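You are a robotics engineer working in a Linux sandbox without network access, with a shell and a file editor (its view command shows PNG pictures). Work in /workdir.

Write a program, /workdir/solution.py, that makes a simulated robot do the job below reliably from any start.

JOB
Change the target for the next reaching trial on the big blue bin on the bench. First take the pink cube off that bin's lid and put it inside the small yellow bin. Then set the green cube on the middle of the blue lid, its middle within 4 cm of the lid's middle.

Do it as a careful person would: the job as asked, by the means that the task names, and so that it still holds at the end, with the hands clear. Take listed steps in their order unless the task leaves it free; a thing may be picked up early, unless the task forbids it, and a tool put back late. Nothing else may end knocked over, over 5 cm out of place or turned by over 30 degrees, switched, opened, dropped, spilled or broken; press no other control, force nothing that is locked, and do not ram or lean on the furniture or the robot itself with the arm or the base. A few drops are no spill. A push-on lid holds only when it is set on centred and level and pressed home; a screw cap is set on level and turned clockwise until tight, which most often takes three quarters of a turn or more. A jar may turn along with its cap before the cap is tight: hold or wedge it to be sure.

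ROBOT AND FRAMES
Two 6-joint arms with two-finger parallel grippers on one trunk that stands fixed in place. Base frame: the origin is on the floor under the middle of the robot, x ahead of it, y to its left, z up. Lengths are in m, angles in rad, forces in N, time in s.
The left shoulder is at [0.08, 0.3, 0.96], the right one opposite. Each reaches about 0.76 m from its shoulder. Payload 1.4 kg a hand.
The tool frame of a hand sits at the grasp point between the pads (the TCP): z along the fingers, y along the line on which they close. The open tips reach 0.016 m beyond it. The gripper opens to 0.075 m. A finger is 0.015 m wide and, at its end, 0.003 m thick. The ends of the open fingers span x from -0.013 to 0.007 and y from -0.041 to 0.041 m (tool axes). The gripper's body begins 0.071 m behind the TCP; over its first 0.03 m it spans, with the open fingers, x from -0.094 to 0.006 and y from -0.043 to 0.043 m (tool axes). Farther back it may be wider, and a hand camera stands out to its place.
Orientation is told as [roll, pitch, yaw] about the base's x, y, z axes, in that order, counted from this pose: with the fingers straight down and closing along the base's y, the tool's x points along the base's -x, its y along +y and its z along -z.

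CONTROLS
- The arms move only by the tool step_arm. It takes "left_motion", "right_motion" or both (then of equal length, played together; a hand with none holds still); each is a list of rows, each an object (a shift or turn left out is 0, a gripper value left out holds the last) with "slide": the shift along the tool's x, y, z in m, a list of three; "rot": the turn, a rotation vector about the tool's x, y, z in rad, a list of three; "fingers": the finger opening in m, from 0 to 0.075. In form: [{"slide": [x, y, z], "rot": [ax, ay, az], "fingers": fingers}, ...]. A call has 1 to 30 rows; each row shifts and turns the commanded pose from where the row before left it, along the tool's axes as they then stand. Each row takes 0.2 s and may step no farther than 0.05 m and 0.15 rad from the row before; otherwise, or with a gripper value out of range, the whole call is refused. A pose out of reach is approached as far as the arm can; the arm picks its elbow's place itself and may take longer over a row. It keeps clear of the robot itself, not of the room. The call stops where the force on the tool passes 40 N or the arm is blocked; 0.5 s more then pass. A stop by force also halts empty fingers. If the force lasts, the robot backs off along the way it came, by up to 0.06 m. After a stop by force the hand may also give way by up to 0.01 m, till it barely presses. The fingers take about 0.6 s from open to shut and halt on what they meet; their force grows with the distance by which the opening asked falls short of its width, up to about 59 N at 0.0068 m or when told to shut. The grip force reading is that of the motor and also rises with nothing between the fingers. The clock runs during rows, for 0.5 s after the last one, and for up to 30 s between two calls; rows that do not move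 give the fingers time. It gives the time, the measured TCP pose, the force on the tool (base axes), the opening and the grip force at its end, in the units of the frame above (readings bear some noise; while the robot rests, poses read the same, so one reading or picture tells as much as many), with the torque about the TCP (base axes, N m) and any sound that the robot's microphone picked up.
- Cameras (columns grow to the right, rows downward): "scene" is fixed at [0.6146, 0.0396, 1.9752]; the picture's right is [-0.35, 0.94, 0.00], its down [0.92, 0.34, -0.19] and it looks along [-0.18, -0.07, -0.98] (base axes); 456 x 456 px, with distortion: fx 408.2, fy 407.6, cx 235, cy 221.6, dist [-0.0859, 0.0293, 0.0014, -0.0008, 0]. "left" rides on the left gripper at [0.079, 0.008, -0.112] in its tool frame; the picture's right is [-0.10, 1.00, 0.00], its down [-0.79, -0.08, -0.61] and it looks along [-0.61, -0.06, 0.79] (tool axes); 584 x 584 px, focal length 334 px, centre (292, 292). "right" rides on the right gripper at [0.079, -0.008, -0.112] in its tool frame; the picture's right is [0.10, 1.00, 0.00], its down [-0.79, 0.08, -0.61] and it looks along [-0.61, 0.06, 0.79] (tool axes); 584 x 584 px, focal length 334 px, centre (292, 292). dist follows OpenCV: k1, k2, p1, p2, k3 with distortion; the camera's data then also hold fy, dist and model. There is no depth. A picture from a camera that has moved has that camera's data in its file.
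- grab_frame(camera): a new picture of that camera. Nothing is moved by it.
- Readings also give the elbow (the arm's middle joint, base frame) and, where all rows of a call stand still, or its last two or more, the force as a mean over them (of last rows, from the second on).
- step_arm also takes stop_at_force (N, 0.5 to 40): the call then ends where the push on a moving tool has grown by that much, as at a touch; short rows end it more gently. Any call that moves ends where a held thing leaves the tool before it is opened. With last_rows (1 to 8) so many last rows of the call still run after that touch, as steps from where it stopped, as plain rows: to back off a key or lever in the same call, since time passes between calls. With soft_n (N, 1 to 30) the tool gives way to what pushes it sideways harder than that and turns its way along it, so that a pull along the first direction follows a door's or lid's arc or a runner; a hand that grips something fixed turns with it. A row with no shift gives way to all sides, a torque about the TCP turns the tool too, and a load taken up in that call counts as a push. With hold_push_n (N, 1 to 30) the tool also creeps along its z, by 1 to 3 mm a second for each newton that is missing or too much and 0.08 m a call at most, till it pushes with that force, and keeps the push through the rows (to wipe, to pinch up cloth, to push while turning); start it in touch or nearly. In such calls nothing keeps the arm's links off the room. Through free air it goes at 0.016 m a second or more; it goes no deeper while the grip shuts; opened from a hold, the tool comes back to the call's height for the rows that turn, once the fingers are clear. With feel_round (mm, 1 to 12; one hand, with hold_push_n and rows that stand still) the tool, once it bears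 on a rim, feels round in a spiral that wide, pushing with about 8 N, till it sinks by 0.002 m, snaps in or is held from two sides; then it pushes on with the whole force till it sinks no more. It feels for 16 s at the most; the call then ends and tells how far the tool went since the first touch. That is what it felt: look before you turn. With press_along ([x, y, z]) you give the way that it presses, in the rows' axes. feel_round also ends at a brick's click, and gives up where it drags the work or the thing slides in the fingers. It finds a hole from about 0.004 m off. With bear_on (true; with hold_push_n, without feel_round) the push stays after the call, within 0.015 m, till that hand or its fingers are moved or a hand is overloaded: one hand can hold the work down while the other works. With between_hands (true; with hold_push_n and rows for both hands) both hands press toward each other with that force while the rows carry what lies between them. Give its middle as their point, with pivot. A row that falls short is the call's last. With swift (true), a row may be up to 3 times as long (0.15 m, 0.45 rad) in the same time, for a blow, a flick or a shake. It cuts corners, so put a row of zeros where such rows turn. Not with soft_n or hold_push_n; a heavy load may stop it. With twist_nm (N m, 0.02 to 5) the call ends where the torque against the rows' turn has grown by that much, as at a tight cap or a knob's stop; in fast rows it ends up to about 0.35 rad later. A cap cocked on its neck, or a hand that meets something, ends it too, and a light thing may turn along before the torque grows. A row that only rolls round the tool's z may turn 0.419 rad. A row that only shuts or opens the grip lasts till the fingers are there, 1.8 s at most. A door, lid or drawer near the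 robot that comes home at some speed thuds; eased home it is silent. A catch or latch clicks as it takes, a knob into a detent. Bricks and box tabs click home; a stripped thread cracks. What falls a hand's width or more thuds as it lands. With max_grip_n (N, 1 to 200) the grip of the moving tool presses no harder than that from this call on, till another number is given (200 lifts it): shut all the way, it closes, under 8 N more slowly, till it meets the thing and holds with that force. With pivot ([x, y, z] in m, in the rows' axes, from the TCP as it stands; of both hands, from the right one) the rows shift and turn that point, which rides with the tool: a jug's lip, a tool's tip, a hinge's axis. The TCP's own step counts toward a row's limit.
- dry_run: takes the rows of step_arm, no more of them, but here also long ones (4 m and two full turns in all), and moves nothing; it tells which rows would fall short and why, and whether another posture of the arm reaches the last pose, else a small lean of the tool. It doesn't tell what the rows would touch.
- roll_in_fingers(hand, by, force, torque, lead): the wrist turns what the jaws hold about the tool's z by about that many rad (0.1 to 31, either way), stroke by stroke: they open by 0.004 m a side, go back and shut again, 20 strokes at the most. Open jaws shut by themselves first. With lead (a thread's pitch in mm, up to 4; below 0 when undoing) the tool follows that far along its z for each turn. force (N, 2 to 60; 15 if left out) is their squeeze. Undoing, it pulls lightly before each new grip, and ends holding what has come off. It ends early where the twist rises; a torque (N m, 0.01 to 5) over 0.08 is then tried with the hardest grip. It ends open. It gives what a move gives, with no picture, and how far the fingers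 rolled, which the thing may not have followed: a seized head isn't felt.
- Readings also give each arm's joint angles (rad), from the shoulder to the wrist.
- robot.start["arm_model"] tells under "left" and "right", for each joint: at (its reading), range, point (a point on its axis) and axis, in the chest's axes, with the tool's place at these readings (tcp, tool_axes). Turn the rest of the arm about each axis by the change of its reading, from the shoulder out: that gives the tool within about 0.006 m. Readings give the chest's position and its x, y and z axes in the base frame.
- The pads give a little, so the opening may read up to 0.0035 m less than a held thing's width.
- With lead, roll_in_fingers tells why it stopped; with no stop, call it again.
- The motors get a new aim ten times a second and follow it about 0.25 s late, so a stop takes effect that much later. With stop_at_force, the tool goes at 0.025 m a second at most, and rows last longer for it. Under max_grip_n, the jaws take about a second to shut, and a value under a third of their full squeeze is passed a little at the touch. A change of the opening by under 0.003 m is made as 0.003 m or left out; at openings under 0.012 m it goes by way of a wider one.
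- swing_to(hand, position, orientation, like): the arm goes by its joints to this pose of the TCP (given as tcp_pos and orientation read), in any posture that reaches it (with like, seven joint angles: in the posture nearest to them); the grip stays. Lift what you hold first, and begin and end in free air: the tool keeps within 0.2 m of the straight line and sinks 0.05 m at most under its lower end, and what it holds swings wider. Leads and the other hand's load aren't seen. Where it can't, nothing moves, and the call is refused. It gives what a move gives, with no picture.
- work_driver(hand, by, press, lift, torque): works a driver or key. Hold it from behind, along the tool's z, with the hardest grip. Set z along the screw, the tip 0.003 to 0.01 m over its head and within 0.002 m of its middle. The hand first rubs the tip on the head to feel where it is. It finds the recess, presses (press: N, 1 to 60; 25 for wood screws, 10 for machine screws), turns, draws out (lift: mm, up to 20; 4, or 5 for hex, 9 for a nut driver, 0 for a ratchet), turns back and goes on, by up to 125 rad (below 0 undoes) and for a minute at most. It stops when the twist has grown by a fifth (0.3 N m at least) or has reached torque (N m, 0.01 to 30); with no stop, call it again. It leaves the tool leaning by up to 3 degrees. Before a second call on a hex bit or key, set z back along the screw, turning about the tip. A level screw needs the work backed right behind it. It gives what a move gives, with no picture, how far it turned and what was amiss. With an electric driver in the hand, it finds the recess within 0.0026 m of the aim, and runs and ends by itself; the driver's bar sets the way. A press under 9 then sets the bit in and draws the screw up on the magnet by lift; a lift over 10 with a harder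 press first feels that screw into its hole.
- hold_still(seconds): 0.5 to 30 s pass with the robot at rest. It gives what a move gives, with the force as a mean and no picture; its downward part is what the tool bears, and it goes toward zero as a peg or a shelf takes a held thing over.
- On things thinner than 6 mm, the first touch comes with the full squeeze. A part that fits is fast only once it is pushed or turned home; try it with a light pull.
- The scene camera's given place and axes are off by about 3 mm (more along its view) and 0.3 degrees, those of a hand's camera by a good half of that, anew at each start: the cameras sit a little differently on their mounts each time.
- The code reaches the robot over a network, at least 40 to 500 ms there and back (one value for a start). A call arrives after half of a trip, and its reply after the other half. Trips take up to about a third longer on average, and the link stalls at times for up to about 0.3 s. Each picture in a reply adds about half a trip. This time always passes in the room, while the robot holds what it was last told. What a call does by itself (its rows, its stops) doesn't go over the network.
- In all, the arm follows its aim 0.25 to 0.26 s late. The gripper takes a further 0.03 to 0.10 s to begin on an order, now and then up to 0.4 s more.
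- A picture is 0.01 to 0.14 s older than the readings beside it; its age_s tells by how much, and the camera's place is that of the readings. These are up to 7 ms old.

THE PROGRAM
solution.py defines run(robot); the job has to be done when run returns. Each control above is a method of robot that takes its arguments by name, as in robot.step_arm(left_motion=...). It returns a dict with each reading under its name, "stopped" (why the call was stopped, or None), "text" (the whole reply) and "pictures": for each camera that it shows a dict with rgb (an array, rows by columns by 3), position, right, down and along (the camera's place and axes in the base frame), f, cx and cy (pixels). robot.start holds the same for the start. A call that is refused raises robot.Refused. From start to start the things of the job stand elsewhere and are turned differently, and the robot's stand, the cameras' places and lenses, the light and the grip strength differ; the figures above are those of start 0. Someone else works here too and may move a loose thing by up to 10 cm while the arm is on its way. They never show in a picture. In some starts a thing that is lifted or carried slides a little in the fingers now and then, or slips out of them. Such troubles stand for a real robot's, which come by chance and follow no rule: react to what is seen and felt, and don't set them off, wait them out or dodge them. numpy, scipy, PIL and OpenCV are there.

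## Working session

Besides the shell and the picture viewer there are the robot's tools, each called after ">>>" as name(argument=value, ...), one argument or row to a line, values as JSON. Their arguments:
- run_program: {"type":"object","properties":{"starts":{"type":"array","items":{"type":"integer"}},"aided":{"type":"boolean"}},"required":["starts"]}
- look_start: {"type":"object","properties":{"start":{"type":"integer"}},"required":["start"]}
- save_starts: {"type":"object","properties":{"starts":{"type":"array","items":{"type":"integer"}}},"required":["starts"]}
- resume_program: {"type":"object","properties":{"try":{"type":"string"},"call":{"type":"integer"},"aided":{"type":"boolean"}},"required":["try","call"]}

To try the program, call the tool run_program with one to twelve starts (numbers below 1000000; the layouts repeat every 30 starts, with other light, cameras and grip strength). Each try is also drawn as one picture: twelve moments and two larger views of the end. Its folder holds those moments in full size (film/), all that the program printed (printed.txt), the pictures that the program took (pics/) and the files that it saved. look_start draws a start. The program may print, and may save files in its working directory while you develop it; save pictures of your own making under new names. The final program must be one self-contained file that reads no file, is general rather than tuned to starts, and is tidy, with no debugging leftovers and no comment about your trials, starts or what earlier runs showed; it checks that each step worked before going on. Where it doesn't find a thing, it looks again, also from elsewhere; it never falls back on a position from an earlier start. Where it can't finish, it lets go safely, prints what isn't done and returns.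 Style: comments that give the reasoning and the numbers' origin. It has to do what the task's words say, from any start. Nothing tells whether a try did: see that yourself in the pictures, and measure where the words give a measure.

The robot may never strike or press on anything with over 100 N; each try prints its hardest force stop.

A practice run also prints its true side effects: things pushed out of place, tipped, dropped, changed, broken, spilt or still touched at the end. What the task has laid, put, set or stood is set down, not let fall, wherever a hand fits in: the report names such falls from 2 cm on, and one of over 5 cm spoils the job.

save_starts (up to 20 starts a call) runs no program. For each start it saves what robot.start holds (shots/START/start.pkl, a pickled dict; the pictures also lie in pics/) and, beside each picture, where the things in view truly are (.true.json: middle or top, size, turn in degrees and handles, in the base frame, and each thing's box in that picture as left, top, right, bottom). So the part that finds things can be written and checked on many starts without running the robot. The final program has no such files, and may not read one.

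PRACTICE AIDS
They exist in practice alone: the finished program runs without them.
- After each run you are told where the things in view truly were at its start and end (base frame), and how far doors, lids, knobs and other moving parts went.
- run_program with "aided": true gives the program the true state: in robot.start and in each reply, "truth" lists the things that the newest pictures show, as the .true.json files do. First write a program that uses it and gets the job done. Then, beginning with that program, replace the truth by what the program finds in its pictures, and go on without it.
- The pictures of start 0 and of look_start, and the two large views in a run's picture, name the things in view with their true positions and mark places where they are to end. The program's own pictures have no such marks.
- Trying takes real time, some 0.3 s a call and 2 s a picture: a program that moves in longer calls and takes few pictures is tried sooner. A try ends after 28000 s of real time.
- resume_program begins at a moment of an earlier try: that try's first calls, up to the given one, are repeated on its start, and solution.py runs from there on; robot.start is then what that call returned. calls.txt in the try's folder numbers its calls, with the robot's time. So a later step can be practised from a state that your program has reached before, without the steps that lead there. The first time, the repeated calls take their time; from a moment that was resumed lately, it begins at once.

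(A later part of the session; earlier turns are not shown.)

View /tmp/a.png

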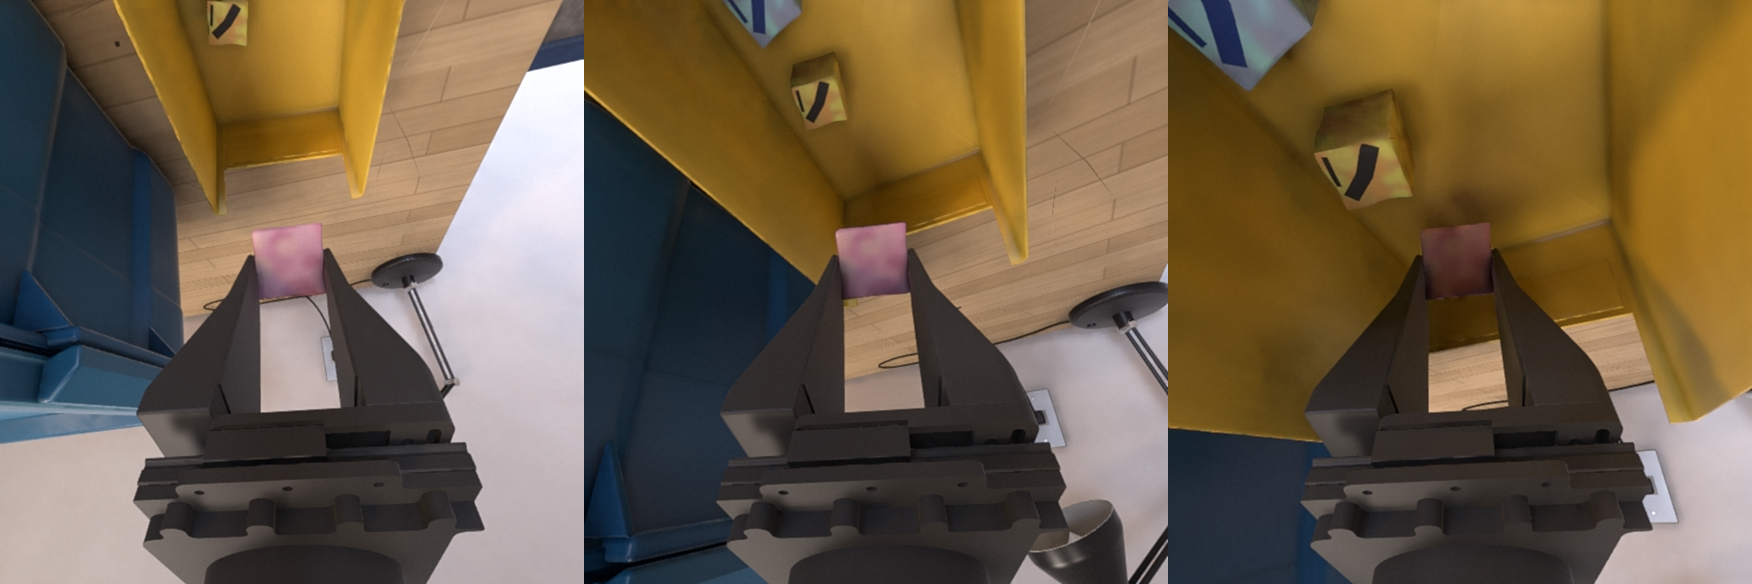

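```bash
cd /workdir && sed -n 1,35p solution.py && sed -n 100,132p solution.py && sed -n 205,228p solution.py && sed -n 560,632p solution.py
```

```text
"""Put the pink cube from the blue bin's lid into the yellow bin, then the green cube on the lid's middle.

The job runs in rounds. Each begins with both hands parked and a picture from the fixed camera, and
makes the one move that this picture calls for. So every move is checked by the next round, and a
cube that was moved or has slipped is simply fetched from where it now is.

The hands truly lie up to 6 degrees and some millimetres off their readings. Before a cube is taken
or set down, the hand's own camera therefore measures that error, by fitting the known shapes of
bins and cube to their outlines. Poses are chosen with a model of the arm's reach and of the hand's
shape, because the lid is high and near the end of the reach. Where no one arm reaches both the cube
and its place, the other arm first brings it to a corner of the lid that both reach.
"""
import itertools
from dataclasses import dataclass, field

import cv2
import numpy as np
from scipy.optimize import least_squares
from scipy.spatial import cKDTree
from scipy.spatial.transform import Rotation

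# Measured sizes of the things and heights over the floor, in m. Their places come from the pictures.
CUBE = 0.031
BENCH_Z = 0.760
LID_Z, RIM_Z = 1.038, 1.065           # the lid's sunken face and its rim
COLLAR_Z = 1.0                        # the lower edge of the blue bin's collar, just under the lid
LID_HALF, LID_CORNER = np.array([0.201, 0.300]), 0.060
BOX_HALF = np.array([0.117, 0.075])   # "box" is the yellow bin; its +x end is the low one
BOX_FLOOR_Z, BOX_LIP_Z, BOX_TOP_Z = 0.764, 0.832, 0.887

UP = np.array([0.0, 0.0, 1.0])
CORNERS = np.array(list(itertools.product([-1.0, 1.0], repeat=3)))


# ---------------------------------------------------------------- geometry
    latches = block_distance(np.abs(p), [0, 0.29, COLLAR_Z], [0.07, 0.32, 1.06])
    return np.minimum.reduce([top, rim, tub, latches])


def box_distance(box, points):
    p = box.to_local(points)
    p[..., 1] = np.abs(p[..., 1])
    x, y = BOX_HALF
    side, end = 0.008, 0.016  # the walls, with their posts and stacking ledge
    return np.minimum.reduce([
        block_distance(p, [-x, y - side, 0], [x, y, BOX_TOP_Z]),
        block_distance(p, [-x, -y, 0], [-x + end, y, BOX_TOP_Z]),
        block_distance(p, [x - end, -y, 0], [x, y, BOX_LIP_Z]),
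        block_distance(p, [-x, -y, 0], [x, y, BOX_FLOOR_Z])])


def hand_balls(opening):
    """The hand as balls (x, y, z, radius) in the tool frame; the four at the tips come first.

    Fingers and body follow the robot's description, the wrist and the camera's stalk its pictures.
    """
    y = opening / 2
    tips = [(x, side * (y + 0.002), 0.013, 0.003) for side in (-1, 1) for x in (0.003, -0.009)]
    fingers = [(x, side * (y + out), z, radius) for side in (-1, 1) for x, out, z, radius
               in [(-0.002, 0.004, -0.02, 0.008), (-0.004, 0.005, -0.045, 0.010), (-0.04, 0.005, -0.045, 0.010)]]
    body = [(x, side * max(0.033, y + 0.006), z, 0.012)
            for side in (-1, 1) for x in (-0.005, -0.045, -0.083) for z in (-0.08, -0.095)]
    body += [(x, 0, -0.083, 0.012) for x in (-0.005, -0.083)]
    wrist = [(-0.045, 0, z, 0.035) for z in (-0.12, -0.16, -0.20)] + [(-0.105, 0, -0.166, 0.04)]
    stalk = [(x, 0, -0.122, 0.006) for x in (0.01, 0.03, 0.045, 0.06, 0.07)]
    return np.array(tips + fingers + body + wrist + stalk)


            block([-0.07, -0.318, 1.035], [0.07, 0.318, 1.055]),
            np.vstack([lid_ring(0.02, 1.03), lid_ring(0.035, 0.9), lid_ring(0.05, BENCH_Z)])]


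def yellow_bin_parts():
    """Convex pieces: the tub up to the lip, the back wall and the two side walls."""
    x, y = BOX_HALF
    heights = [BENCH_Z, BOX_TOP_Z]

    def piece(xs, ys, zs):
        points = np.array(list(itertools.product(xs, ys, zs)))
        # The walls lean in by 3 mm toward the foot.
        points[:, :2] *= 1 - 0.003 / BOX_HALF * ((BOX_TOP_Z - points[:, 2:]) / (BOX_TOP_Z - BENCH_Z))
        return points
    along = np.linspace(-x, x, 12)
    return [piece(along, [-y, y], [BENCH_Z, BOX_LIP_Z]), piece([-x, -x + 0.004], [-y, y], heights),
            piece(along, [-y, -y + 0.011], heights), piece(along, [y - 0.011, y], heights)]


BLUE_BIN, YELLOW_BIN = blue_bin_parts(), yellow_bin_parts()
# How far a hand may be turned (rad) and shifted (m) from its reading. It is mostly sag.
TWIST_SPREAD, SHIFT_SPREAD = [0.04, 0.04, 0.015], [0.003, 0.003, 0.006]
# The cubes' edges are rounded by about 3 mm.
CUBE_POINTS = np.vstack([CORNERS * (CUBE / 2 - 0.002 * (1 - axis)) for axis in np.eye(3)])
            for yaw in (0, np.pi / 2)]
    best = max(fits, key=lambda x: agreement(errors(x), 4))
    return Thing(np.r_[best[:2], 0], wrap(best[2])) if agreement(errors(best), 4) > 0.9 else None


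def box_outline(view, mask):
    """The yellow bin's outline; what lies in it at the picture's edge makes no bay in that."""
    frame = filled(mask)
    frame[2:-2, 2:-2] = 0
    return view.outline(mask | frame)


def box_contents(view, box):
    """Places (in the bin's frame) where its floor is not plain yellow: other things lie there."""
    x, y = BOX_HALF - 0.015
    floor = view.cover([box.to_base(block([-x, -y, BOX_FLOOR_Z], [x, y, BOX_FLOOR_Z]))]) > view.hidden
    if floor.sum() < 500:
        return np.zeros((0, 3))
    yellow = view.contrast("g", "b")
    # Shadows keep the floor's hue; the cubes' faces and stripes have half of it or less.
    other = floor & (yellow < 0.55 * np.median(yellow[floor]))
    other = cv2.morphologyEx(other.astype(np.uint8), cv2.MORPH_OPEN, np.ones((5, 5), np.uint8))
    if not other.any():
        return np.zeros((0, 3))
    tops = box.to_local(view.on_level(pixels_of(other), BOX_FLOOR_Z + CUBE))
    return np.unique(np.round(tops, 2), axis=0) * [1, 1, 0] + (BOX_FLOOR_Z + CUBE / 2) * UP


@dataclass
class Target:
    """A thing to be fitted to a hand's picture."""
    thing: Thing         # where it is expected; after the fit, where it is
    parts: list          # its shape, as convex pieces
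    outline: np.ndarray  # directions along its border in the picture
    spread: tuple        # how far its x, y, z and yaw, and its border (px, all round), may be off
    share: float = 0.0   # how much of the outline fits


def fit_hand_view(view, tcp, targets):
    """Fit the targets' poses, and the hand's remaining turn and shift, to one picture.

    The readings are off by some millimetres and 2 to 6 degrees. A bin's far-flung outline
    fixes the turn; a thing's size and its resting height fix the height of the hand.
    """
    guess = np.concatenate([np.zeros(6)] + [np.r_[t.thing.pos, t.thing.yaw, 0.5] for t in targets])
    spread = np.concatenate([TWIST_SPREAD, SHIFT_SPREAD] + [t.spread for t in targets])

    def things(x):
        return [Thing(y[:3], y[3]) for y in x[6:].reshape(-1, 5)]

    def errors(x):
        R = turn(x[:3])
        pos, axes = tcp + x[3:6] + R @ (view.pos - tcp), R @ view.axes
        return [outline_error(t.outline, [thing.to_base(part) for part in t.parts], pos, axes) * view.focal[0] + grown
                for t, thing, grown in zip(targets, things(x), x[10::5])]
    # Each outline counts as much as 50 points, however long it is.
    weight = np.concatenate([np.full(len(t.outline), np.sqrt(50 / max(len(t.outline), 50))) for t in targets])
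    x = robust_fit(lambda x: np.concatenate(errors(x)), guess, spread, (25, 10, 3), weight)
    for target, thing, error in zip(targets, things(x), errors(x)):
        target.thing, target.share = thing, agreement(error, 4)
    return x[:3], x[3:6]


# ---------------------------------------------------------------- moving
# A pose is (x, y, z, heading, dip) of the TCP where it truly is; the fingers close level.

TIP_GAP, BODY_GAP = 0.005, 0.013  # wanted gaps; a 3 degree error moves the camera by 8 mm
LEAST_ROOM = 0.35                 # no pose is used that keeps less than this share of those gaps
TRAVEL_GAP = 0.028                # under way the arm strays by a centimetre, and the bins are light
LEAST_SLACK = 0.005               # nearer to full stretch than this, the elbow doesn't come to rest
FOREARM_RADIUS = 0.045
```

```bash
cd /workdir && sed -n 690,990p solution.py
```

```text
class Arm:
    """One arm: where its hand truly is, what it holds, and how it gets about."""

    def __init__(self, robot, side, world):
        self.robot, self.side, self.world = robot, side, world
        self.sign = 1 if side == "left" else -1
        self.kinematics = Kinematics(robot.start, side)
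        self.twist, self.shift = np.zeros(3), np.zeros(3)  # the true hand against its reading
        self.load = None
        self.shunned = []  # poses at which a step has gone wrong
        self.note(robot.start)
        self.aim = self.tcp, self.axes  # the commanded pose, from which the rows count
        self.mount = self.axes.T @ (robot.start["pictures"][side]["position"] - self.tcp)

    def note(self, reply):
        self.tcp = np.array(reply[self.side + "_tcp_pos"], float)
        turned = Rotation.from_euler("xyz", reply[self.side + "_orientation"]).as_matrix()
        self.axes = turned @ np.diag([-1.0, 1.0, -1.0])
        self.opening = reply[self.side + "_opening"]

    def true_axes(self):
        return turn(self.twist) @ self.axes

    def where(self):
        return np.r_[self.tcp + self.shift, heading_dip(self.true_axes())]

    def as_read(self, pose):
        return pose[..., :3] - self.shift, turn(-self.twist) @ axes_of(pose)

    def slack(self, pose):
        return self.kinematics.slack(*self.as_read(pose))

    def room(self, pose, opening, but=None, offset=None, gap=0.0):
        """The narrowest gap to anything, as a share of the wanted gap; `offset` adds a held cube."""
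        camera = np.r_[self.mount + [0.008, 0, -0.010], 0.014]  # its housing, behind the lens
        balls = np.vstack([hand_balls(opening), camera])
        wanted = np.r_[[TIP_GAP] * 4, [BODY_GAP] * (len(balls) - 4)]
        if offset is not None:
            balls, wanted = np.vstack([balls, np.r_[offset, 0.02]]), np.r_[wanted, TIP_GAP]
        points = pose[..., None, :3] + np.einsum("...ij,kj->...ki", axes_of(pose), balls[:, :3])
        hand = ((self.world.distance(points, but) - balls[:, 3]) / np.maximum(wanted, gap)).min(-1)
        forearm = np.linspace(*self.kinematics.solve(*self.as_read(pose))[2:], 6)
        return np.minimum(hand, (self.world.distance(forearm, but).min(0) - FOREARM_RADIUS) / max(BODY_GAP, gap))

    def strain(self, pose, opening, but=None, offset=None):
        """Cost of poses that are tight, near the end of the reach or shunned; infinite where impossible."""
        slack = self.slack(pose)
        cost, able = np.full(slack.shape, np.inf), slack > LEAST_SLACK
        room = self.room(pose[able], opening, but, offset)
        cost[able] = np.where(room < LEAST_ROOM, np.inf, shortfall(room, 1.3, 0.3))
        shun = sum(2.5 * np.exp(-(stride(pose - other) / 0.05)**2) for other in self.shunned)
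        return cost + shortfall(slack, 0.015, 0.006) + shun

    def sees(self, pose, cube):
        """Whether from these poses the camera sees the upper half of a cube over the lid's rim."""
        camera = pose[..., :3] + axes_of(pose) @ self.mount
        return lid_distance(self.world.lid, np.linspace(camera, cube, 24)).min(0) > 0.003

    def send(self, rows, **options):
        """Play rows, 30 a call; tell why they were stopped, if they were, and raise where the cube is lost."""
        for first in range(0, len(rows), 30):
            reply = self.robot.step_arm(**{self.side + "_motion": rows[first:first + 30]}, **options)
            self.note(reply)
            if reply["stopped"] or "out of reach" in reply["text"]:
                self.aim = self.tcp, self.axes
            if self.load and not holds_cube(self.opening):
                colour, self.load = self.load.colour, None
                self.world.cubes[colour] = Thing(self.where()[:3], 0.0)
                raise Setback(f"The {colour} cube slipped out of the fingers.")
            if reply["stopped"] or "leant on" in reply["text"]:
                return reply["stopped"] or "It leant on something."
        return None

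    def play(self, corners, step, trim):
        """Go straight from corner to corner, easing in and out so that the soft joints don't swing.

        The arm rests off its aim; `trim` is the share of that error which is taken to last.
        """
        poses = [self.where()]
        for corner in corners:
            count = int(max(np.ceil(stride(corner - poses[-1]) / step), 3))
            t = np.linspace(0, 1, count + 1)[1:, None]
            poses.extend(poses[-1] + t * t * (3 - 2 * t) * (corner - poses[-1]))
        places, axes = self.as_read(np.array(poses))
        p, R = self.aim
        lag = np.r_[p - self.tcp, rotvec(R @ self.axes.T)]
        # Friction explains 12 mm at most; to aim farther off would only press on something.
        lag *= min(trim, 0.012 / max(np.linalg.norm(lag[:3]), 1e-6))
        offsets = np.linspace(np.r_[p - places[0], rotvec(R @ axes[0].T)], lag, len(poses))
        rows = []
        for place, axis, offset in list(zip(places, axes, offsets))[1:]:
            next_p, next_R = place + offset[:3], turn(offset[3:]) @ axis
            rows.append({"slide": (R.T @ (next_p - p)).tolist(), "rot": rotvec(R.T @ next_R).tolist()})
            p, R = next_p, next_R
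        self.aim = p, R
        return self.send(rows + [{}])

    def follow(self, corners, step=0.02, trim=0.0):
        """Play a way. A hand that is stopped, or ends far off, backs away, for it has met something.

        Far off is twice the centimetre by which the soft joints may rest below their aim.
        """
        start = self.where()
        stopped = self.play(corners, step, trim)
        if stopped or stride(self.where() - corners[-1]) > 0.022:
            here, way = self.where(), np.vstack([start, corners])
            leg = np.argmin(np.linalg.norm(np.linspace(way[:-1], way[1:], 30)[..., :3] - here[:3], axis=-1).min(0))
            back = way[leg] - way[leg + 1]
            self.play([here + back * 0.03 / max(stride(back), 0.03) + np.r_[0.01 * UP, 0, 0]], 0.01, 0.0)
            self.aim = self.tcp, self.axes  # in free air the hand is where it is aimed
            raise Setback(f"The {self.side} arm didn't get where it was sent. {stopped or ''}")

    def settle(self, pose):
        """Go the last centimetres to a pose, and take out what the joints' friction leaves."""
        for _ in range(3):
            self.follow([pose], step=0.006, trim=0.8)
            if stride(self.where() - pose) < 0.004:
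                break

    def lower(self, pose):
        """Lower the held cube to a pose, or until it stands: the soft arm then stays above its aim."""
        for _ in range(2):
            height = self.tcp[2]
            if self.play([pose], 0.006, 0.8) or self.where()[2] < pose[2] + 0.004 or self.tcp[2] > height - 0.002:
                break

    def travel(self, goal):
        """Go to a pose by the shortest of many two-corner ways that stays clear and in reach."""
        start = self.where()
        if stride(goal - start) < 0.003:
            return
        shoulder = self.kinematics.foot
        ways = []
        # The corners lie at some share of the straight way, raised over its ends (or not: -1), drawn
        # toward the shoulder, and with the fingers leaning flatter. The first way is the straight one.
        for shares, level, pull, lean in itertools.product(
                [(0.33, 0.67), (0, 1), (0, 0.6), (0.4, 1), (0.75, 1), (0, 0.25)],
                [-1, -0.02, 0, 0.025, 0.06, 0.12], [0, 0.06, 0.15, 0.3], [0, -0.2]):
            corners = start + np.array(shares)[:, None] * (goal - start)
            corners[:, 2] = np.maximum(corners[:, 2], max(start[2], goal[2]) + level)
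            corners[:, :2] += pull * (shoulder[:2] - corners[:, :2])
            corners[:, 4] += lean
            ways.append([start, *corners, goal])
        ways = np.array(ways)
        poses = np.linspace(ways[:, :-1], ways[:, 1:], 12, axis=2).reshape(len(ways), -1, 5)
        lengths = stride(np.diff(ways, axis=1))
        colour, offset = (self.load.colour, self.load.offset) if self.load else (None, None)
        room, slack = self.room(poses, self.opening, colour, offset, TRAVEL_GAP), self.slack(poses)
        tight = shortfall(room, 1.0, 0.2) + shortfall(slack, 0.015, 0.005)
        cost = lengths.sum(1) + (tight * np.repeat(lengths, 12, axis=1)).sum(1) / 12
        # A way may be as tight as its ends, which are given, but no tighter.
        cost[room.min(1) < min(0.6, room[0, 0], room[0, -1]) - 0.1] = np.inf
        cost[slack.min(1) < min(LEAST_SLACK, slack[0, 0], slack[0, -1]) - 0.002] = np.inf
        best = int(np.argmin(cost))
        if np.isinf(cost[best]):
            raise Setback(f"The {self.side} arm has no clear way.")
        self.follow([goal] if best == 0 else ways[best, 1:][lengths[best] > 1e-4])

    def set_fingers(self, opening, **options):
        self.send([{"fingers": opening}, {}, {}], **options)

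    def look(self):
        """A picture from the hand at rest, its camera put where it is known to truly be."""
        for _ in range(4):  # the picture shows the last readings' pose only once the arm rests
            view = View(self.robot.grab_frame(camera=self.side)["pictures"][self.side])
            if np.linalg.norm(view.pos - self.tcp - self.axes @ self.mount) < 0.002:
                break
            self.note(self.robot.hold_still(seconds=0.5))
        view.hidden = self.cover(view, hand_parts(self.opening), 9)
        if self.load:
            self.measure_load(view)
        view.correct(self.tcp, self.twist, self.shift)
        return view

    def cover(self, view, parts, grow=0):
        return view.cover([part @ self.axes.T + self.tcp for part in parts], grow)

    def measure_load(self, view):
        """See where the held cube sits, for it may have slid; it then counts as part of the hand."""
        load, hand = self.load, view.hidden

        def cube(grow):
            return self.cover(view, [CUBE_POINTS @ tool_axes(0.0, load.dip) + load.offset], grow)
        # Between the fingers the cube is in deep shade. What stands out beyond them tells enough.
        between = block([-0.094, -0.02, -0.071], [0, 0.02, 0.012])
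        view.hidden = self.cover(view, hand_parts(self.opening) + [between], 1)
        region = self.cover(view, [load.offset + CORNERS * 0.035]) > view.hidden
        # The yellow bin's glow takes the cube's colour away, but it still differs from what is round it.
        score = cube_score(view, load.colour)
        levels = (np.median(score[cube(0) > 0]) + np.percentile(score[region > cube(20)], [75, 95])) / 2
        for mask in (mask for level in levels for mask in cube_patches(view, load.colour, region, min(level, 0))):
            offset = fit_held_cube(view, mask, self.tcp, self.axes, load.offset, load.dip)
            if offset is not None and np.linalg.norm(offset - GRIP_OFFSET) < 0.04:
                load.offset = offset
                break
        view.hidden = hand | cube(12)

    def plausible(self, twist, shift):
        """Whether the hand can be off by this much more: in all, by 8 degrees and 25 mm at most."""
        return np.linalg.norm(self.twist + twist) < np.radians(8) and abs(self.shift[2] + shift[2]) < 0.025

    def learn(self, twist, shift):
        self.twist, self.shift = rotvec(turn(twist) @ turn(self.twist)), self.shift + shift


def holds_cube(opening):
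    """Whether the jaws hold a cube by its faces. The pads give 3.5 mm; gripped askew it is 36 to 44 mm wide."""
    return 0.022 < opening < 0.036


# ---------------------------------------------------------------- planning
# Costs are sums of (deviation / what is tolerable)^2. Below 3 a way is good; no grip that costs 12 is tried.

HEADINGS, DIPS = np.radians(np.arange(-90, 91, 5)), np.radians(np.arange(24, 89, 2))
GRIP_OFFSET = np.array([-0.002, 0.0, 0.008])  # the cube's middle between the pads
STEEP = np.radians(60)                        # a dip at which the hand is well clear of the surface
WIDE, NARROW = 0.066, 0.048                   # openings: 17 mm a side to spare, or 8 mm by a wall


@dataclass
class Plan:
    """A pose at a cube, and the pose from which the hand goes straight in and to which it returns."""
    cost: float = np.inf
    pose: np.ndarray = None
    standoff: np.ndarray = None
    opening: float = WIDE
    cube: np.ndarray = None


def grid(*values):
    """All combinations of the values' rows."""
    picks = np.meshgrid(*[np.arange(len(v)) for v in values], indexing="ij")
    return [np.asarray(v)[pick.ravel()] for v, pick in zip(values, picks)]


def best_plan(arm, colour, middles, offsets, headings, dips, cost, opening):
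    """Of these ways to have a cube in the hand, the best one that has a straight way in and out."""
    poses = np.c_[middles - np.einsum("nij,nj->ni", tool_axes(headings, dips), offsets), headings, dips]
    fair = np.flatnonzero(cost < 12)
    cost = cost[fair] + arm.strain(poses[fair], opening, colour)
    order = [i for i in np.argsort(cost)[:120:3] if np.isfinite(cost[i])]
    if not order:
        return Plan()
    pick, rise, lean = grid(order, np.radians([30, 40, 50, 60, 70, 85]), np.radians([0, -6, -12, -20]))
    cost, pick = cost[pick], fair[pick]
    poses, middles = poses[pick], middles[pick]
    # Below the lid the standoff is higher than the yellow bin, wherever that may have been pushed.
    length = 0.07 if middles[0, 2] > LID_Z else 0.15
    back = np.c_[-np.cos(rise) * np.cos(poses[:, 3]), -np.cos(rise) * np.sin(poses[:, 3]), np.sin(rise)]
    standoffs = poses + np.c_[length * back, np.zeros(len(back)), lean]
    line = np.linspace(poses + 0.02 / length * (standoffs - poses), standoffs, round(length / 0.014))
    cost = (cost + arm.strain(line, opening, colour, GRIP_OFFSET).mean(0) + ((rise - 1.0) / 0.5)**2
            + (lean / 0.25)**2 + 5 * ~arm.sees(standoffs, middles))
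    best = np.argmin(cost)
    return Plan(cost[best], poses[best], standoffs[best], opening, middles[best])


def plan_grip(arm, colour, cube, dip, heading=None, openings=(WIDE, NARROW)):
    """How to take a cube by two faces, at a dip near that at which it will be set down."""
    # Near the end of the reach the cube is taken nearer the fingertips, which still cover 14 mm of it.
    offsets = [GRIP_OFFSET + np.array([x, 0, z]) / 1000 for x in range(0, 13, 4) for z in range(-3, 16, 3)]
    offsets, headings, dips = grid(offsets, HEADINGS, DIPS)
    cost = ((wrap(headings - cube.yaw, np.pi / 2) / 0.2)**2 + ((dips - dip) / 0.3)**2
            + (((offsets - GRIP_OFFSET) / [0.007, 1, 0.005])**2).sum(1))
    if heading is not None:
        cost += ((headings - heading) / 0.3)**2
    middles = np.tile(cube.pos, (len(cost), 1))
    best = Plan()
    # The narrow opening costs extra, and is only tried where the wide one does badly.
    for extra, opening in zip((0, 2), openings):
        if best.cost > 2 * extra:
            plan = best_plan(arm, colour, middles, offsets, headings, dips, cost + extra, opening)
            best = min(best, plan, key=lambda p: p.cost)
    return best


def plan_place(arm, load, spots, heading=None):
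    """How to set a cube down, nearly flat, on one of the spots (x, y, z of the surface, cost).

    A load without a dip is one not yet picked up, which can still be taken to suit.
    """
    spots, headings, dips = grid(spots, HEADINGS, DIPS)
    tilt = np.zeros(len(dips)) if load.dip is None else dips - load.dip
    middles = spots[:, :3] + np.outer(CUBE / 2 * (np.cos(tilt) + np.abs(np.sin(tilt))), UP)
    # Tilted by less than 45 degrees, a cube settles on the face that it stood on.
    cost = spots[:, 3] + (tilt / 0.25)**2 + 99 * (np.abs(tilt) > np.radians(33)) + ((dips - STEEP) / 0.6)**2
    if heading is not None:
        cost += ((headings - heading) / 0.1)**2
    offsets = np.tile(load.offset, (len(cost), 1))
    best = Plan()
    # Only where the fingertips would stand out below the cube is it let go from a few millimetres up.
    for extra, height in zip((0, 2, 6), (0.0, 0.005, 0.010)):
        if best.cost > 2 * extra:
            plan = best_plan(arm, load.colour, middles + height * UP, offsets, headings, dips, cost + extra, NARROW)
            best = min(best, plan, key=lambda p: p.cost)
    return best


def plan_relay(colour, giver, giver_dip, taker, taker_dip, spots):
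```

```bash
cd /workdir && sed -n 1005,1399p solution.py
```

```text
STEPS = {"pink": "putting the pink cube into the yellow bin", "green": "setting the green cube on the lid's middle"}
MIDDLE_WITHIN = 0.027  # the 4 cm asked for, less what the scene camera may be off by

# For the left arm (mirrored for the right): out of the scene camera's way, and places higher
# than the lid from which to look over the lid and down at the bench.
PARK = np.array([0.27, 0.45, 1.12, np.radians(30), STEEP])
LOOKOUTS = np.array([[0.33, 0.24, 1.22, np.radians(-5), np.radians(40)],
                     [0.34, 0.08, 1.22, np.radians(-30), np.radians(40)],
                     [0.29, 0.30, 1.08, np.radians(0), np.radians(72)],
                     [0.44, 0.30, 1.10, np.radians(0), np.radians(66)],
                     [0.30, 0.36, 1.08, np.radians(25), np.radians(70)]])


class Job:
    """Both arms, what they know of the things, and the steps of the job."""

    def __init__(self, robot):
        self.robot, self.world = robot, World()
        self.arms = [Arm(robot, side, self.world) for side in ("left", "right")]
        self.left_to_do = ["pink", "green"]
        self.scene = None
        self.setbacks = 0
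        self.attempt = None  # the arm and the pose that it is making for

    # ---- finding things

    def park(self, but=None):
        for arm in self.arms:
            goal = PARK * [1, arm.sign, 1, arm.sign, 1]
            if arm is not but and stride(arm.where() - goal) > 0.03:
                arm.travel(goal)

    def read_scene(self, picture):
        """Find both bins in the fixed camera's picture; tell whether it showed them."""
        self.scene = View(picture)
        lid = find_lid(self.scene)
        self.world.lid = lid or self.world.lid
        box = find_box(self.scene, self.world.lid) if self.world.lid else None
        if box is not None:
            # From above, the two ends look much alike. The hand's camera tells them apart later.
            self.world.box = Thing(box.pos, wrap(box.yaw, np.pi))
        return lid is not None and box is not None

    def survey(self):
        """Find both bins: with the fixed camera or, failing that, with the hands' cameras."""
        self.park()
        for _ in range(3):
            if self.read_scene(self.robot.grab_frame(camera="scene")["pictures"]["scene"]):
                break
        self.world.lid = self.world.lid or fit_lid([view for _, view in self.look_around(LOOKOUTS[:2])])
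        if self.world.lid is None:
            raise Setback("The blue bin is not to be seen.")
        if self.world.box is None and not any(self.sight_box(*seen) for seen in self.look_around()):
            raise Setback("The yellow bin is not to be seen.")

    def look_around(self, lookouts=LOOKOUTS):
        """Yield an arm and its picture from one lookout after the other; after a setback, the other arm first."""
        for arm in self.arms[::-1] if self.setbacks % 2 else self.arms:
            self.park(but=arm)
            for lookout in lookouts:
                pose = lookout * [1, arm.sign, 1, arm.sign, 1]
                if np.isfinite(arm.strain(pose[None], arm.opening)[0]):
                    arm.travel(pose)
                    yield arm, arm.look()

    def look_into_box(self, arm):
        """From above the yellow bin, where a held cube doesn't hide the bin's front end."""
        self.park(but=arm)
        box = self.world.box
        back, swing, dip = grid([0.03, 0.05, 0.08], np.radians([0, -12, 12]), np.radians([60, 55, 50]))
        poses = np.c_[box.to_base(np.outer(back, [-1, 0, 0]) + 1.03 * UP), wrap(box.yaw, np.pi) + swing, dip]
        cost = arm.strain(poses, arm.opening) + back / 0.04 + np.abs(swing) / 0.2 + (STEEP - dip) / 0.1
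        cost += shortfall(arm.room(poses, arm.opening, gap=TRAVEL_GAP), 1.2, 0.1)
        if np.isfinite(cost.min()):
            arm.travel(poses[np.argmin(cost)])
            yield arm, arm.look()

    def spot(self, colour):
        """Look for a cube in the scene picture, on the lid and then near where it last was."""
        view, world = self.scene, self.world
        places = [(view.cover([world.lid.to_base(lid_ring(0.035, LID_Z + CUBE / 2))]), LID_Z)]
        last = world.cubes.get(colour)
        if last is not None:
            # A cube that has fallen rolls a hand's width or two.
            around = block([-0.25, -0.25, 0], [0.25, 0.25, 0]) + np.r_[last.pos[:2], BENCH_Z]
            near = view.cover([around]) > view.hidden
            if colour == "green":  # a pale green cube of the yellow bin's own would be mistaken for it
                near &= view.cover([world.box.to_base(part) for part in YELLOW_BIN], 3) == 0
            places.append((near, BENCH_Z))
        for region, z in places:
            middle = spot_cube(view, colour, region, z + CUBE / 2)
            if middle is not None:
                middle[2] = world.floor_under(middle) + CUBE / 2
                world.cubes[colour] = Thing(middle, last.yaw if last else world.lid.yaw)
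                return True
        return False

    def search(self, colour):
        """Look for a cube with the hands' cameras: all round and in the yellow bin, first where it last was."""
        looks = [self.look_around(), self.look_into_box(self.arms[0])]
        if colour in self.world.cubes and self.in_box(self.world.cubes[colour].pos):
            looks.reverse()
        return any(self.search_cube(*seen, colour) for seen in itertools.chain(*looks))

    def locate(self, colour):
        """Find a cube; tell whether it was found.

        Glare or a wall may hide it from the fixed camera. Glare may also mislead that camera, so
        after every second setback it and the hands change places in looking first.
        """
        finders = (self.search, self.spot) if self.setbacks // 2 % 2 else (self.spot, self.search)
        return any(find(colour) for find in finders)

    def sight_lid(self, arm, view, cube=None):
        """Learn the hand's error from the lid's edge, and from a cube if one is given."""
        lid = Target(self.world.lid, BLUE_BIN, lid_outline(view, self.world.lid), (0.004, 0.004, 1e-4, 0.005, 0.3))
        twist, shift = fit_hand_view(view, arm.where()[:3], [lid, cube] if cube else [lid])
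        if cube:  # close to a cube the fingers may hide most of the lid's edge
            fits = cube.share > 0.7 and (lid.share > 0.5 or len(lid.outline) < 30)
        else:
            fits = lid.share > 0.6
        if not (fits and arm.plausible(twist, shift)):
            return False
        arm.learn(twist, shift)
        return True

    def fit_cube(self, arm, view, colour, mask, guess, doubt):
        """Measure a standing cube that is within about `doubt` of the guess; tell whether it fits."""
        # A mask's border is good to a pixel. A turn looks much like its mirror image, so the
        # fit keeps near the turn that is known. The faces are uneven, 2 % within the cube's bounds.
        cube = Target(guess, [0.98 * CUBE_POINTS], cube_outline(view, mask), (doubt, doubt, 0.001, 0.15, 1.0))
        hand, view.hidden = view.hidden, view.hidden | view.cover([guess.to_base(CUBE_POINTS)], 8) | dilate(mask, 5)
        fits = len(cube.outline) > 30 and self.sight_lid(arm, view, cube)
        view.hidden = hand
        if fits:
            self.world.cubes[colour] = cube.thing
        return fits

    def sight_cube(self, arm, view, colour):
        """Measure a cube where it is expected; tell whether it shows there at all."""
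        cube = self.world.cubes[colour]
        near = view.cover([cube.to_base(CORNERS * 0.06)])
        # At 0.25 m, the 6 degrees by which the hand may be off come to 26 mm; the scene camera adds 15 mm.
        masks = [mask for mask in cube_patches(view, colour, near)
                 if np.linalg.norm(view.project(cube.pos)[0] - pixels_of(mask).mean(0))
                 < 0.045 * view.focal[0] / np.linalg.norm(cube.pos - view.pos)]
        return any(self.fit_cube(arm, view, colour, mask, cube, 0.005) for mask in masks) or bool(masks)

    def search_cube(self, arm, view, colour):
        """Find a cube anywhere in a hand's picture; tell whether it is there."""
        world = self.world
        last = world.cubes.get(colour, Thing(world.lid.pos + LID_Z * UP, world.lid.yaw))
        # A cube scores 0.045 or more; the bench, mirrored in the blue bin's side, is green by 0.01.
        # The size of a patch that is cut off by the picture's edge doesn't tell its distance.
        found = [(mask, place_by_size(view, mask)) for mask in cube_patches(view, colour, least=0.025)
                 if mask[2:-2, 2:-2].sum() == mask.sum()]
        for mask, middle in sorted(found, key=lambda patch: np.linalg.norm(patch[1] - last.pos)):
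            rest = np.r_[middle[:2], world.floor_under(middle) + CUBE / 2]
            stands = abs(middle[2] - rest[2]) < 0.015 + 0.15 * np.linalg.norm(middle - view.pos)
            # The yellow bin has greenish cubes of its own, which their size may put 6 cm outside it.
            # Far along the bench lie other things.
            boxed = box_distance(world.box, rest) < 0.06
            foreign = colour == "green" if boxed else np.linalg.norm((rest - last.pos)[:2]) > 0.45
            if stands and not foreign:
                if self.fit_cube(arm, view, colour, mask, Thing(rest, last.yaw), 0.05):
                    return True
        return False

    def sight_box(self, arm, view, search=True):
        """Measure the yellow bin and what lies in it, where it is expected or else anywhere."""
        world = self.world
        for mask in blobs(yellow_mask(view) > view.hidden, 3000)[:2]:
            outline = box_outline(view, mask)
            guesses = [(world.box, (0.01, 0.01, 1e-4, 0.05, 0.3))] if world.box else []
            if search:
                # The near end may be out of the picture, so the bin may lie nearer than its pixels.
                middle = np.median(view.on_level(pixels_of(mask)[::20], BOX_LIP_Z), axis=0) * [1, 1, 0]
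                ahead = view.axes[:, 2] * [1, 1, 0]
                guesses += [(Thing(middle - short * ahead, arm.where()[3] + by), (0.04, 0.04, 1e-4, 0.2, 0.3))
                            for by in (0, 0.5, -0.5, np.pi, np.pi / 2, -np.pi / 2) for short in (0.05, 0)]
            for guess, spread in guesses:
                box = Target(guess, YELLOW_BIN, outline, spread)
                twist, shift = fit_hand_view(view, arm.where()[:3], [box])
                if box.share > 0.82 and len(outline) > 80 and arm.plausible(twist, shift):
                    view.correct(arm.where()[:3], twist, shift)
                    arm.learn(twist, shift)
                    world.box = box.thing
                    world.contents = np.vstack([world.contents, box_contents(view, box.thing)])
                    return True
        return False

    # ---- where the cubes go: rows of x, y, z of the surface, and a cost

    def in_box(self, point):
        return self.world.floor_under(point) == BOX_FLOOR_Z

    def is_home(self, colour):
        middle = self.world.cubes[colour].pos
        if colour == "pink":
            return self.in_box(middle)
        return middle[2] > LID_Z and np.linalg.norm((middle - self.world.lid.pos)[:2]) < MIDDLE_WITHIN

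    def free(self, colour, points, costs):
        """Those spots that leave a cube's width and a finger's to other cubes."""
        others = [cube.pos for name, cube in self.world.cubes.items() if name != colour]
        others = np.vstack([self.world.box.to_base(self.world.contents), *others, np.zeros(3)])
        gap = cKDTree(others).query(points + CUBE / 2 * UP)[0]
        return np.c_[points, costs + shortfall(gap, 0.05, 0.008)]

    def home_spots(self, colour):
        if colour == "pink":
            # Along the bin's middle line, best toward its low end: the hand then clears the back wall.
            x, y = grid(np.arange(-0.06, 0.07, 0.012), [-0.012, 0, 0.012])
            floor = np.c_[x, y, np.full(len(x), BOX_FLOOR_Z)]
            return self.free(colour, self.world.box.to_base(floor), ((x - 0.04) / 0.06)**2 + (y / 0.02)**2)
        # The middle, or a little short of it where the arm is at full stretch.
        short = np.array([0, 0.006, 0.012])
        return self.free(colour, self.world.lid.pos + np.outer(short, [-1, 0, 0]) + LID_Z * UP, (short / 0.008)**2)

    def spots_near(self, colour, middle):
        x, y = grid(*[[-0.02, 0, 0.02]] * 2)
        points = middle + np.c_[x, y, np.full(9, -CUBE / 2)]
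        return self.free(colour, points, (x**2 + y**2) / 0.02**2)

    def choose(self, colour):
        """The arm, its grip, and the spot and heading for a relay (None where none is needed)."""
        cube, lid = self.world.cubes[colour], self.world.lid
        homes = {arm: plan_place(arm, Load(colour, GRIP_OFFSET, None), self.home_spots(colour)) for arm in self.arms}
        taker = min(self.arms, key=lambda arm: homes[arm].cost)
        if np.isinf(homes[taker].cost):
            raise Setback(f"No arm reaches the {colour} cube's place.")
        giver, = [arm for arm in self.arms if arm is not taker]
        dip = min(homes[taker].pose[4], STEEP)
        direct = plan_grip(taker, colour, cube, dip)
        grip = plan_grip(giver, colour, cube, STEEP) if direct.cost > 3 else Plan()
        if grip.cost + 1 < direct.cost:
            # The other arm first brings the cube to the near corner of the lid, which both reach.
            x, y = grid([-0.12, -0.10, -0.08], taker.sign * np.arange(0.07, 0.23, 0.03))
            spots = self.free(colour, lid.pos + np.c_[x, y, np.full(len(x), LID_Z)], np.zeros(len(x)))
            cost, spot, heading = plan_relay(colour, giver, grip.pose[4], taker, dip, spots)
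            if cost + 1 < direct.cost:
                return giver, grip, (spot, heading)
        if np.isinf(direct.cost):
            raise Setback(f"No arm reaches the {colour} cube.")
        return taker, direct, None

    # ---- picking up and setting down

    def pick(self, arm, colour, plan):
        """Look at the cube from the standoff, plan anew for what is seen, take it and lift it."""
        cubes = self.world.cubes
        if abs(arm.opening - plan.opening) > 0.004:
            arm.set_fingers(plan.opening)
        self.attempt = arm, plan.pose
        arm.travel(plan.standoff)
        if not self.sight_cube(arm, arm.look(), colour) or np.linalg.norm(cubes[colour].pos - plan.cube) > 0.03:
            raise Setback(f"The {colour} cube is not where it was seen.")
        # What the picture has taught about the hand's error changes what the arm can reach.
        plan = plan_grip(arm, colour, cubes[colour], plan.pose[4], plan.pose[3], [plan.opening])
        if np.isinf(plan.cost):
            raise Setback(f"The {arm.side} arm can't reach the {colour} cube.")
        if stride(arm.where() - plan.standoff) > 0.025:
            arm.travel(plan.standoff)
        self.close_in(arm, colour, plan)
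        offset = arm.true_axes().T @ (cubes[colour].pos - arm.where()[:3]) * [1, 0, 1]
        arm.set_fingers(0.0, max_grip_n=GRIP_FORCE)
        if not holds_cube(arm.opening):
            if arm.opening > CUBE:  # gripped across its edges
                cubes[colour].yaw = arm.where()[3] + np.pi / 4
            self.let_go(arm, plan)
            raise Setback(f"The fingers didn't get the {colour} cube by its faces.")
        arm.load = Load(colour, offset, arm.where()[4])
        arm.follow([plan.standoff], step=0.01)

    def close_in(self, arm, colour, plan):
        """Bring the open fingers round the cube, looking again halfway and there."""
        def pose(share):
            moved = np.r_[self.world.cubes[colour].pos - plan.cube, 0, 0]
            return plan.pose + moved + share * (plan.standoff - plan.pose)

        def look_again():
            if arm.sees(arm.where(), self.world.cubes[colour].pos):
                if not self.sight_cube(arm, arm.look(), colour) or stride(pose(0) - plan.pose) > 0.018:
                    arm.follow([plan.standoff], step=0.01)
                    raise Setback(f"The {colour} cube is no longer before the fingers.")
        arm.follow([pose(0.035 / np.linalg.norm((plan.standoff - plan.pose)[:3]))], step=0.008)
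        look_again()
        arm.settle(pose(0))
        look_again()
        if stride(arm.where() - pose(0)) > 0.005:
            arm.settle(pose(0))

    def let_go(self, arm, plan):
        arm.load = None
        arm.set_fingers(plan.opening)
        arm.follow([plan.standoff], step=0.01)

    def measure_box(self, arm):
        self.world.contents = np.zeros((0, 3))
        if not any(self.sight_box(*seen) for seen in itertools.chain(self.look_into_box(arm), self.look_around())):
            raise Setback("The hands don't see the yellow bin.")

    def place(self, arm, spots, heading=None):
        """Set the held cube down on one of the spots that the function `spots` gives."""
        load, boxed = arm.load, self.in_box(spots()[0, :3])
        sights = 0  # pictures in a row that have shown the place where it was expected
        for _ in range(6):
            if boxed and not sights:
                self.measure_box(arm)
            plan = plan_place(arm, load, spots(), heading)
            if np.isinf(plan.cost):
                raise Setback(f"The {arm.side} arm can't set the {load.colour} cube down there.")
            self.attempt, heading = (arm, plan.pose), plan.pose[3]
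            if sights and stride(arm.where() - plan.standoff) < 0.04:
                break
            arm.travel(plan.standoff)
            if sights == 2:  # more pictures wouldn't decide between two equally good spots
                break
            seen = self.sight_box(arm, arm.look(), search=False) if boxed else self.sight_lid(arm, arm.look())
            sights = sights + 1 if seen else 0
            if not seen and not boxed:
                self.read_scene(self.robot.grab_frame(camera="scene")["pictures"]["scene"])
        else:
            raise Setback(f"The place for the {load.colour} cube is not where it was seen.")
        way = plan.standoff - plan.pose
        arm.follow([plan.standoff] * boxed + [plan.pose + way * 0.025 / np.linalg.norm(way[:3])], step=0.01)
        # The cube may have slid on the way down.
        arm.look()
        arm.lower(np.r_[plan.cube - axes_of(plan.pose) @ load.offset, plan.pose[3:]])
        middle = arm.where()[:3] + arm.true_axes() @ load.offset
        middle[2] = self.world.floor_under(middle) + CUBE / 2
        self.world.cubes[load.colour] = Thing(middle, plan.pose[3])
        self.let_go(arm, plan)

    def carry(self, colour):
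        """Bring a cube to its place, or to where the other arm can take it from."""
        arm, grip, relay = self.choose(colour)
        self.park(but=arm)
        self.pick(arm, colour, grip)
        if relay is None:
            self.place(arm, lambda: self.home_spots(colour))
        else:
            self.place(arm, lambda: relay[0], relay[1])
        self.attempt = None

    def put_back(self):
        """After a setback, whatever is still held goes back to where it was taken from."""
        for arm in self.arms:
            if arm.load:
                colour = arm.load.colour
                self.place(arm, lambda: self.spots_near(colour, self.world.cubes[colour].pos))

    def step(self):
        """Look, and make the next move that the job needs; tell whether it is done."""
        self.put_back()
        self.survey()
        self.left_to_do = ["pink", "green"]
        # Both are looked for at once, so that the hand keeps clear of the one while it moves the other.
        found = {colour: self.locate(colour) for colour in self.left_to_do}
        for colour in found:
            if not found[colour]:
                raise Setback(f"The {colour} cube is not to be seen.")
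            if not self.is_home(colour):
                self.carry(colour)
                return False
            self.left_to_do.remove(colour)
        self.park()
        return True

    def attend(self, action):
        """Do an action. If it meets a setback, say so, and shun that way of doing it next time."""
        try:
            return action()
        except (Setback, self.robot.Refused) as why:
            print(why)
            self.setbacks += 1
            for arm in self.arms:  # its pictures tell a hand's sideways shift only weakly, so it is learnt anew
                arm.shift = arm.shift * UP
            if self.attempt:
                arm, pose = self.attempt
                arm.shunned.append(pose)
                self.attempt = None
            return False


def run(robot):
    job = Job(robot)
    job.read_scene(robot.start["pictures"]["scene"])
    # An undisturbed job takes up to five rounds.
    if any(job.attend(job.step) for _ in range(14)):
        print("Done: the pink cube is in the yellow bin and the green one on the middle of the lid.")
        return
    for action in (job.put_back, job.put_back, job.put_back, job.park):
        job.attend(action)
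    print("Not done:", "; ".join(STEPS[colour] for colour in job.left_to_do) or "moving the hands clear")
```

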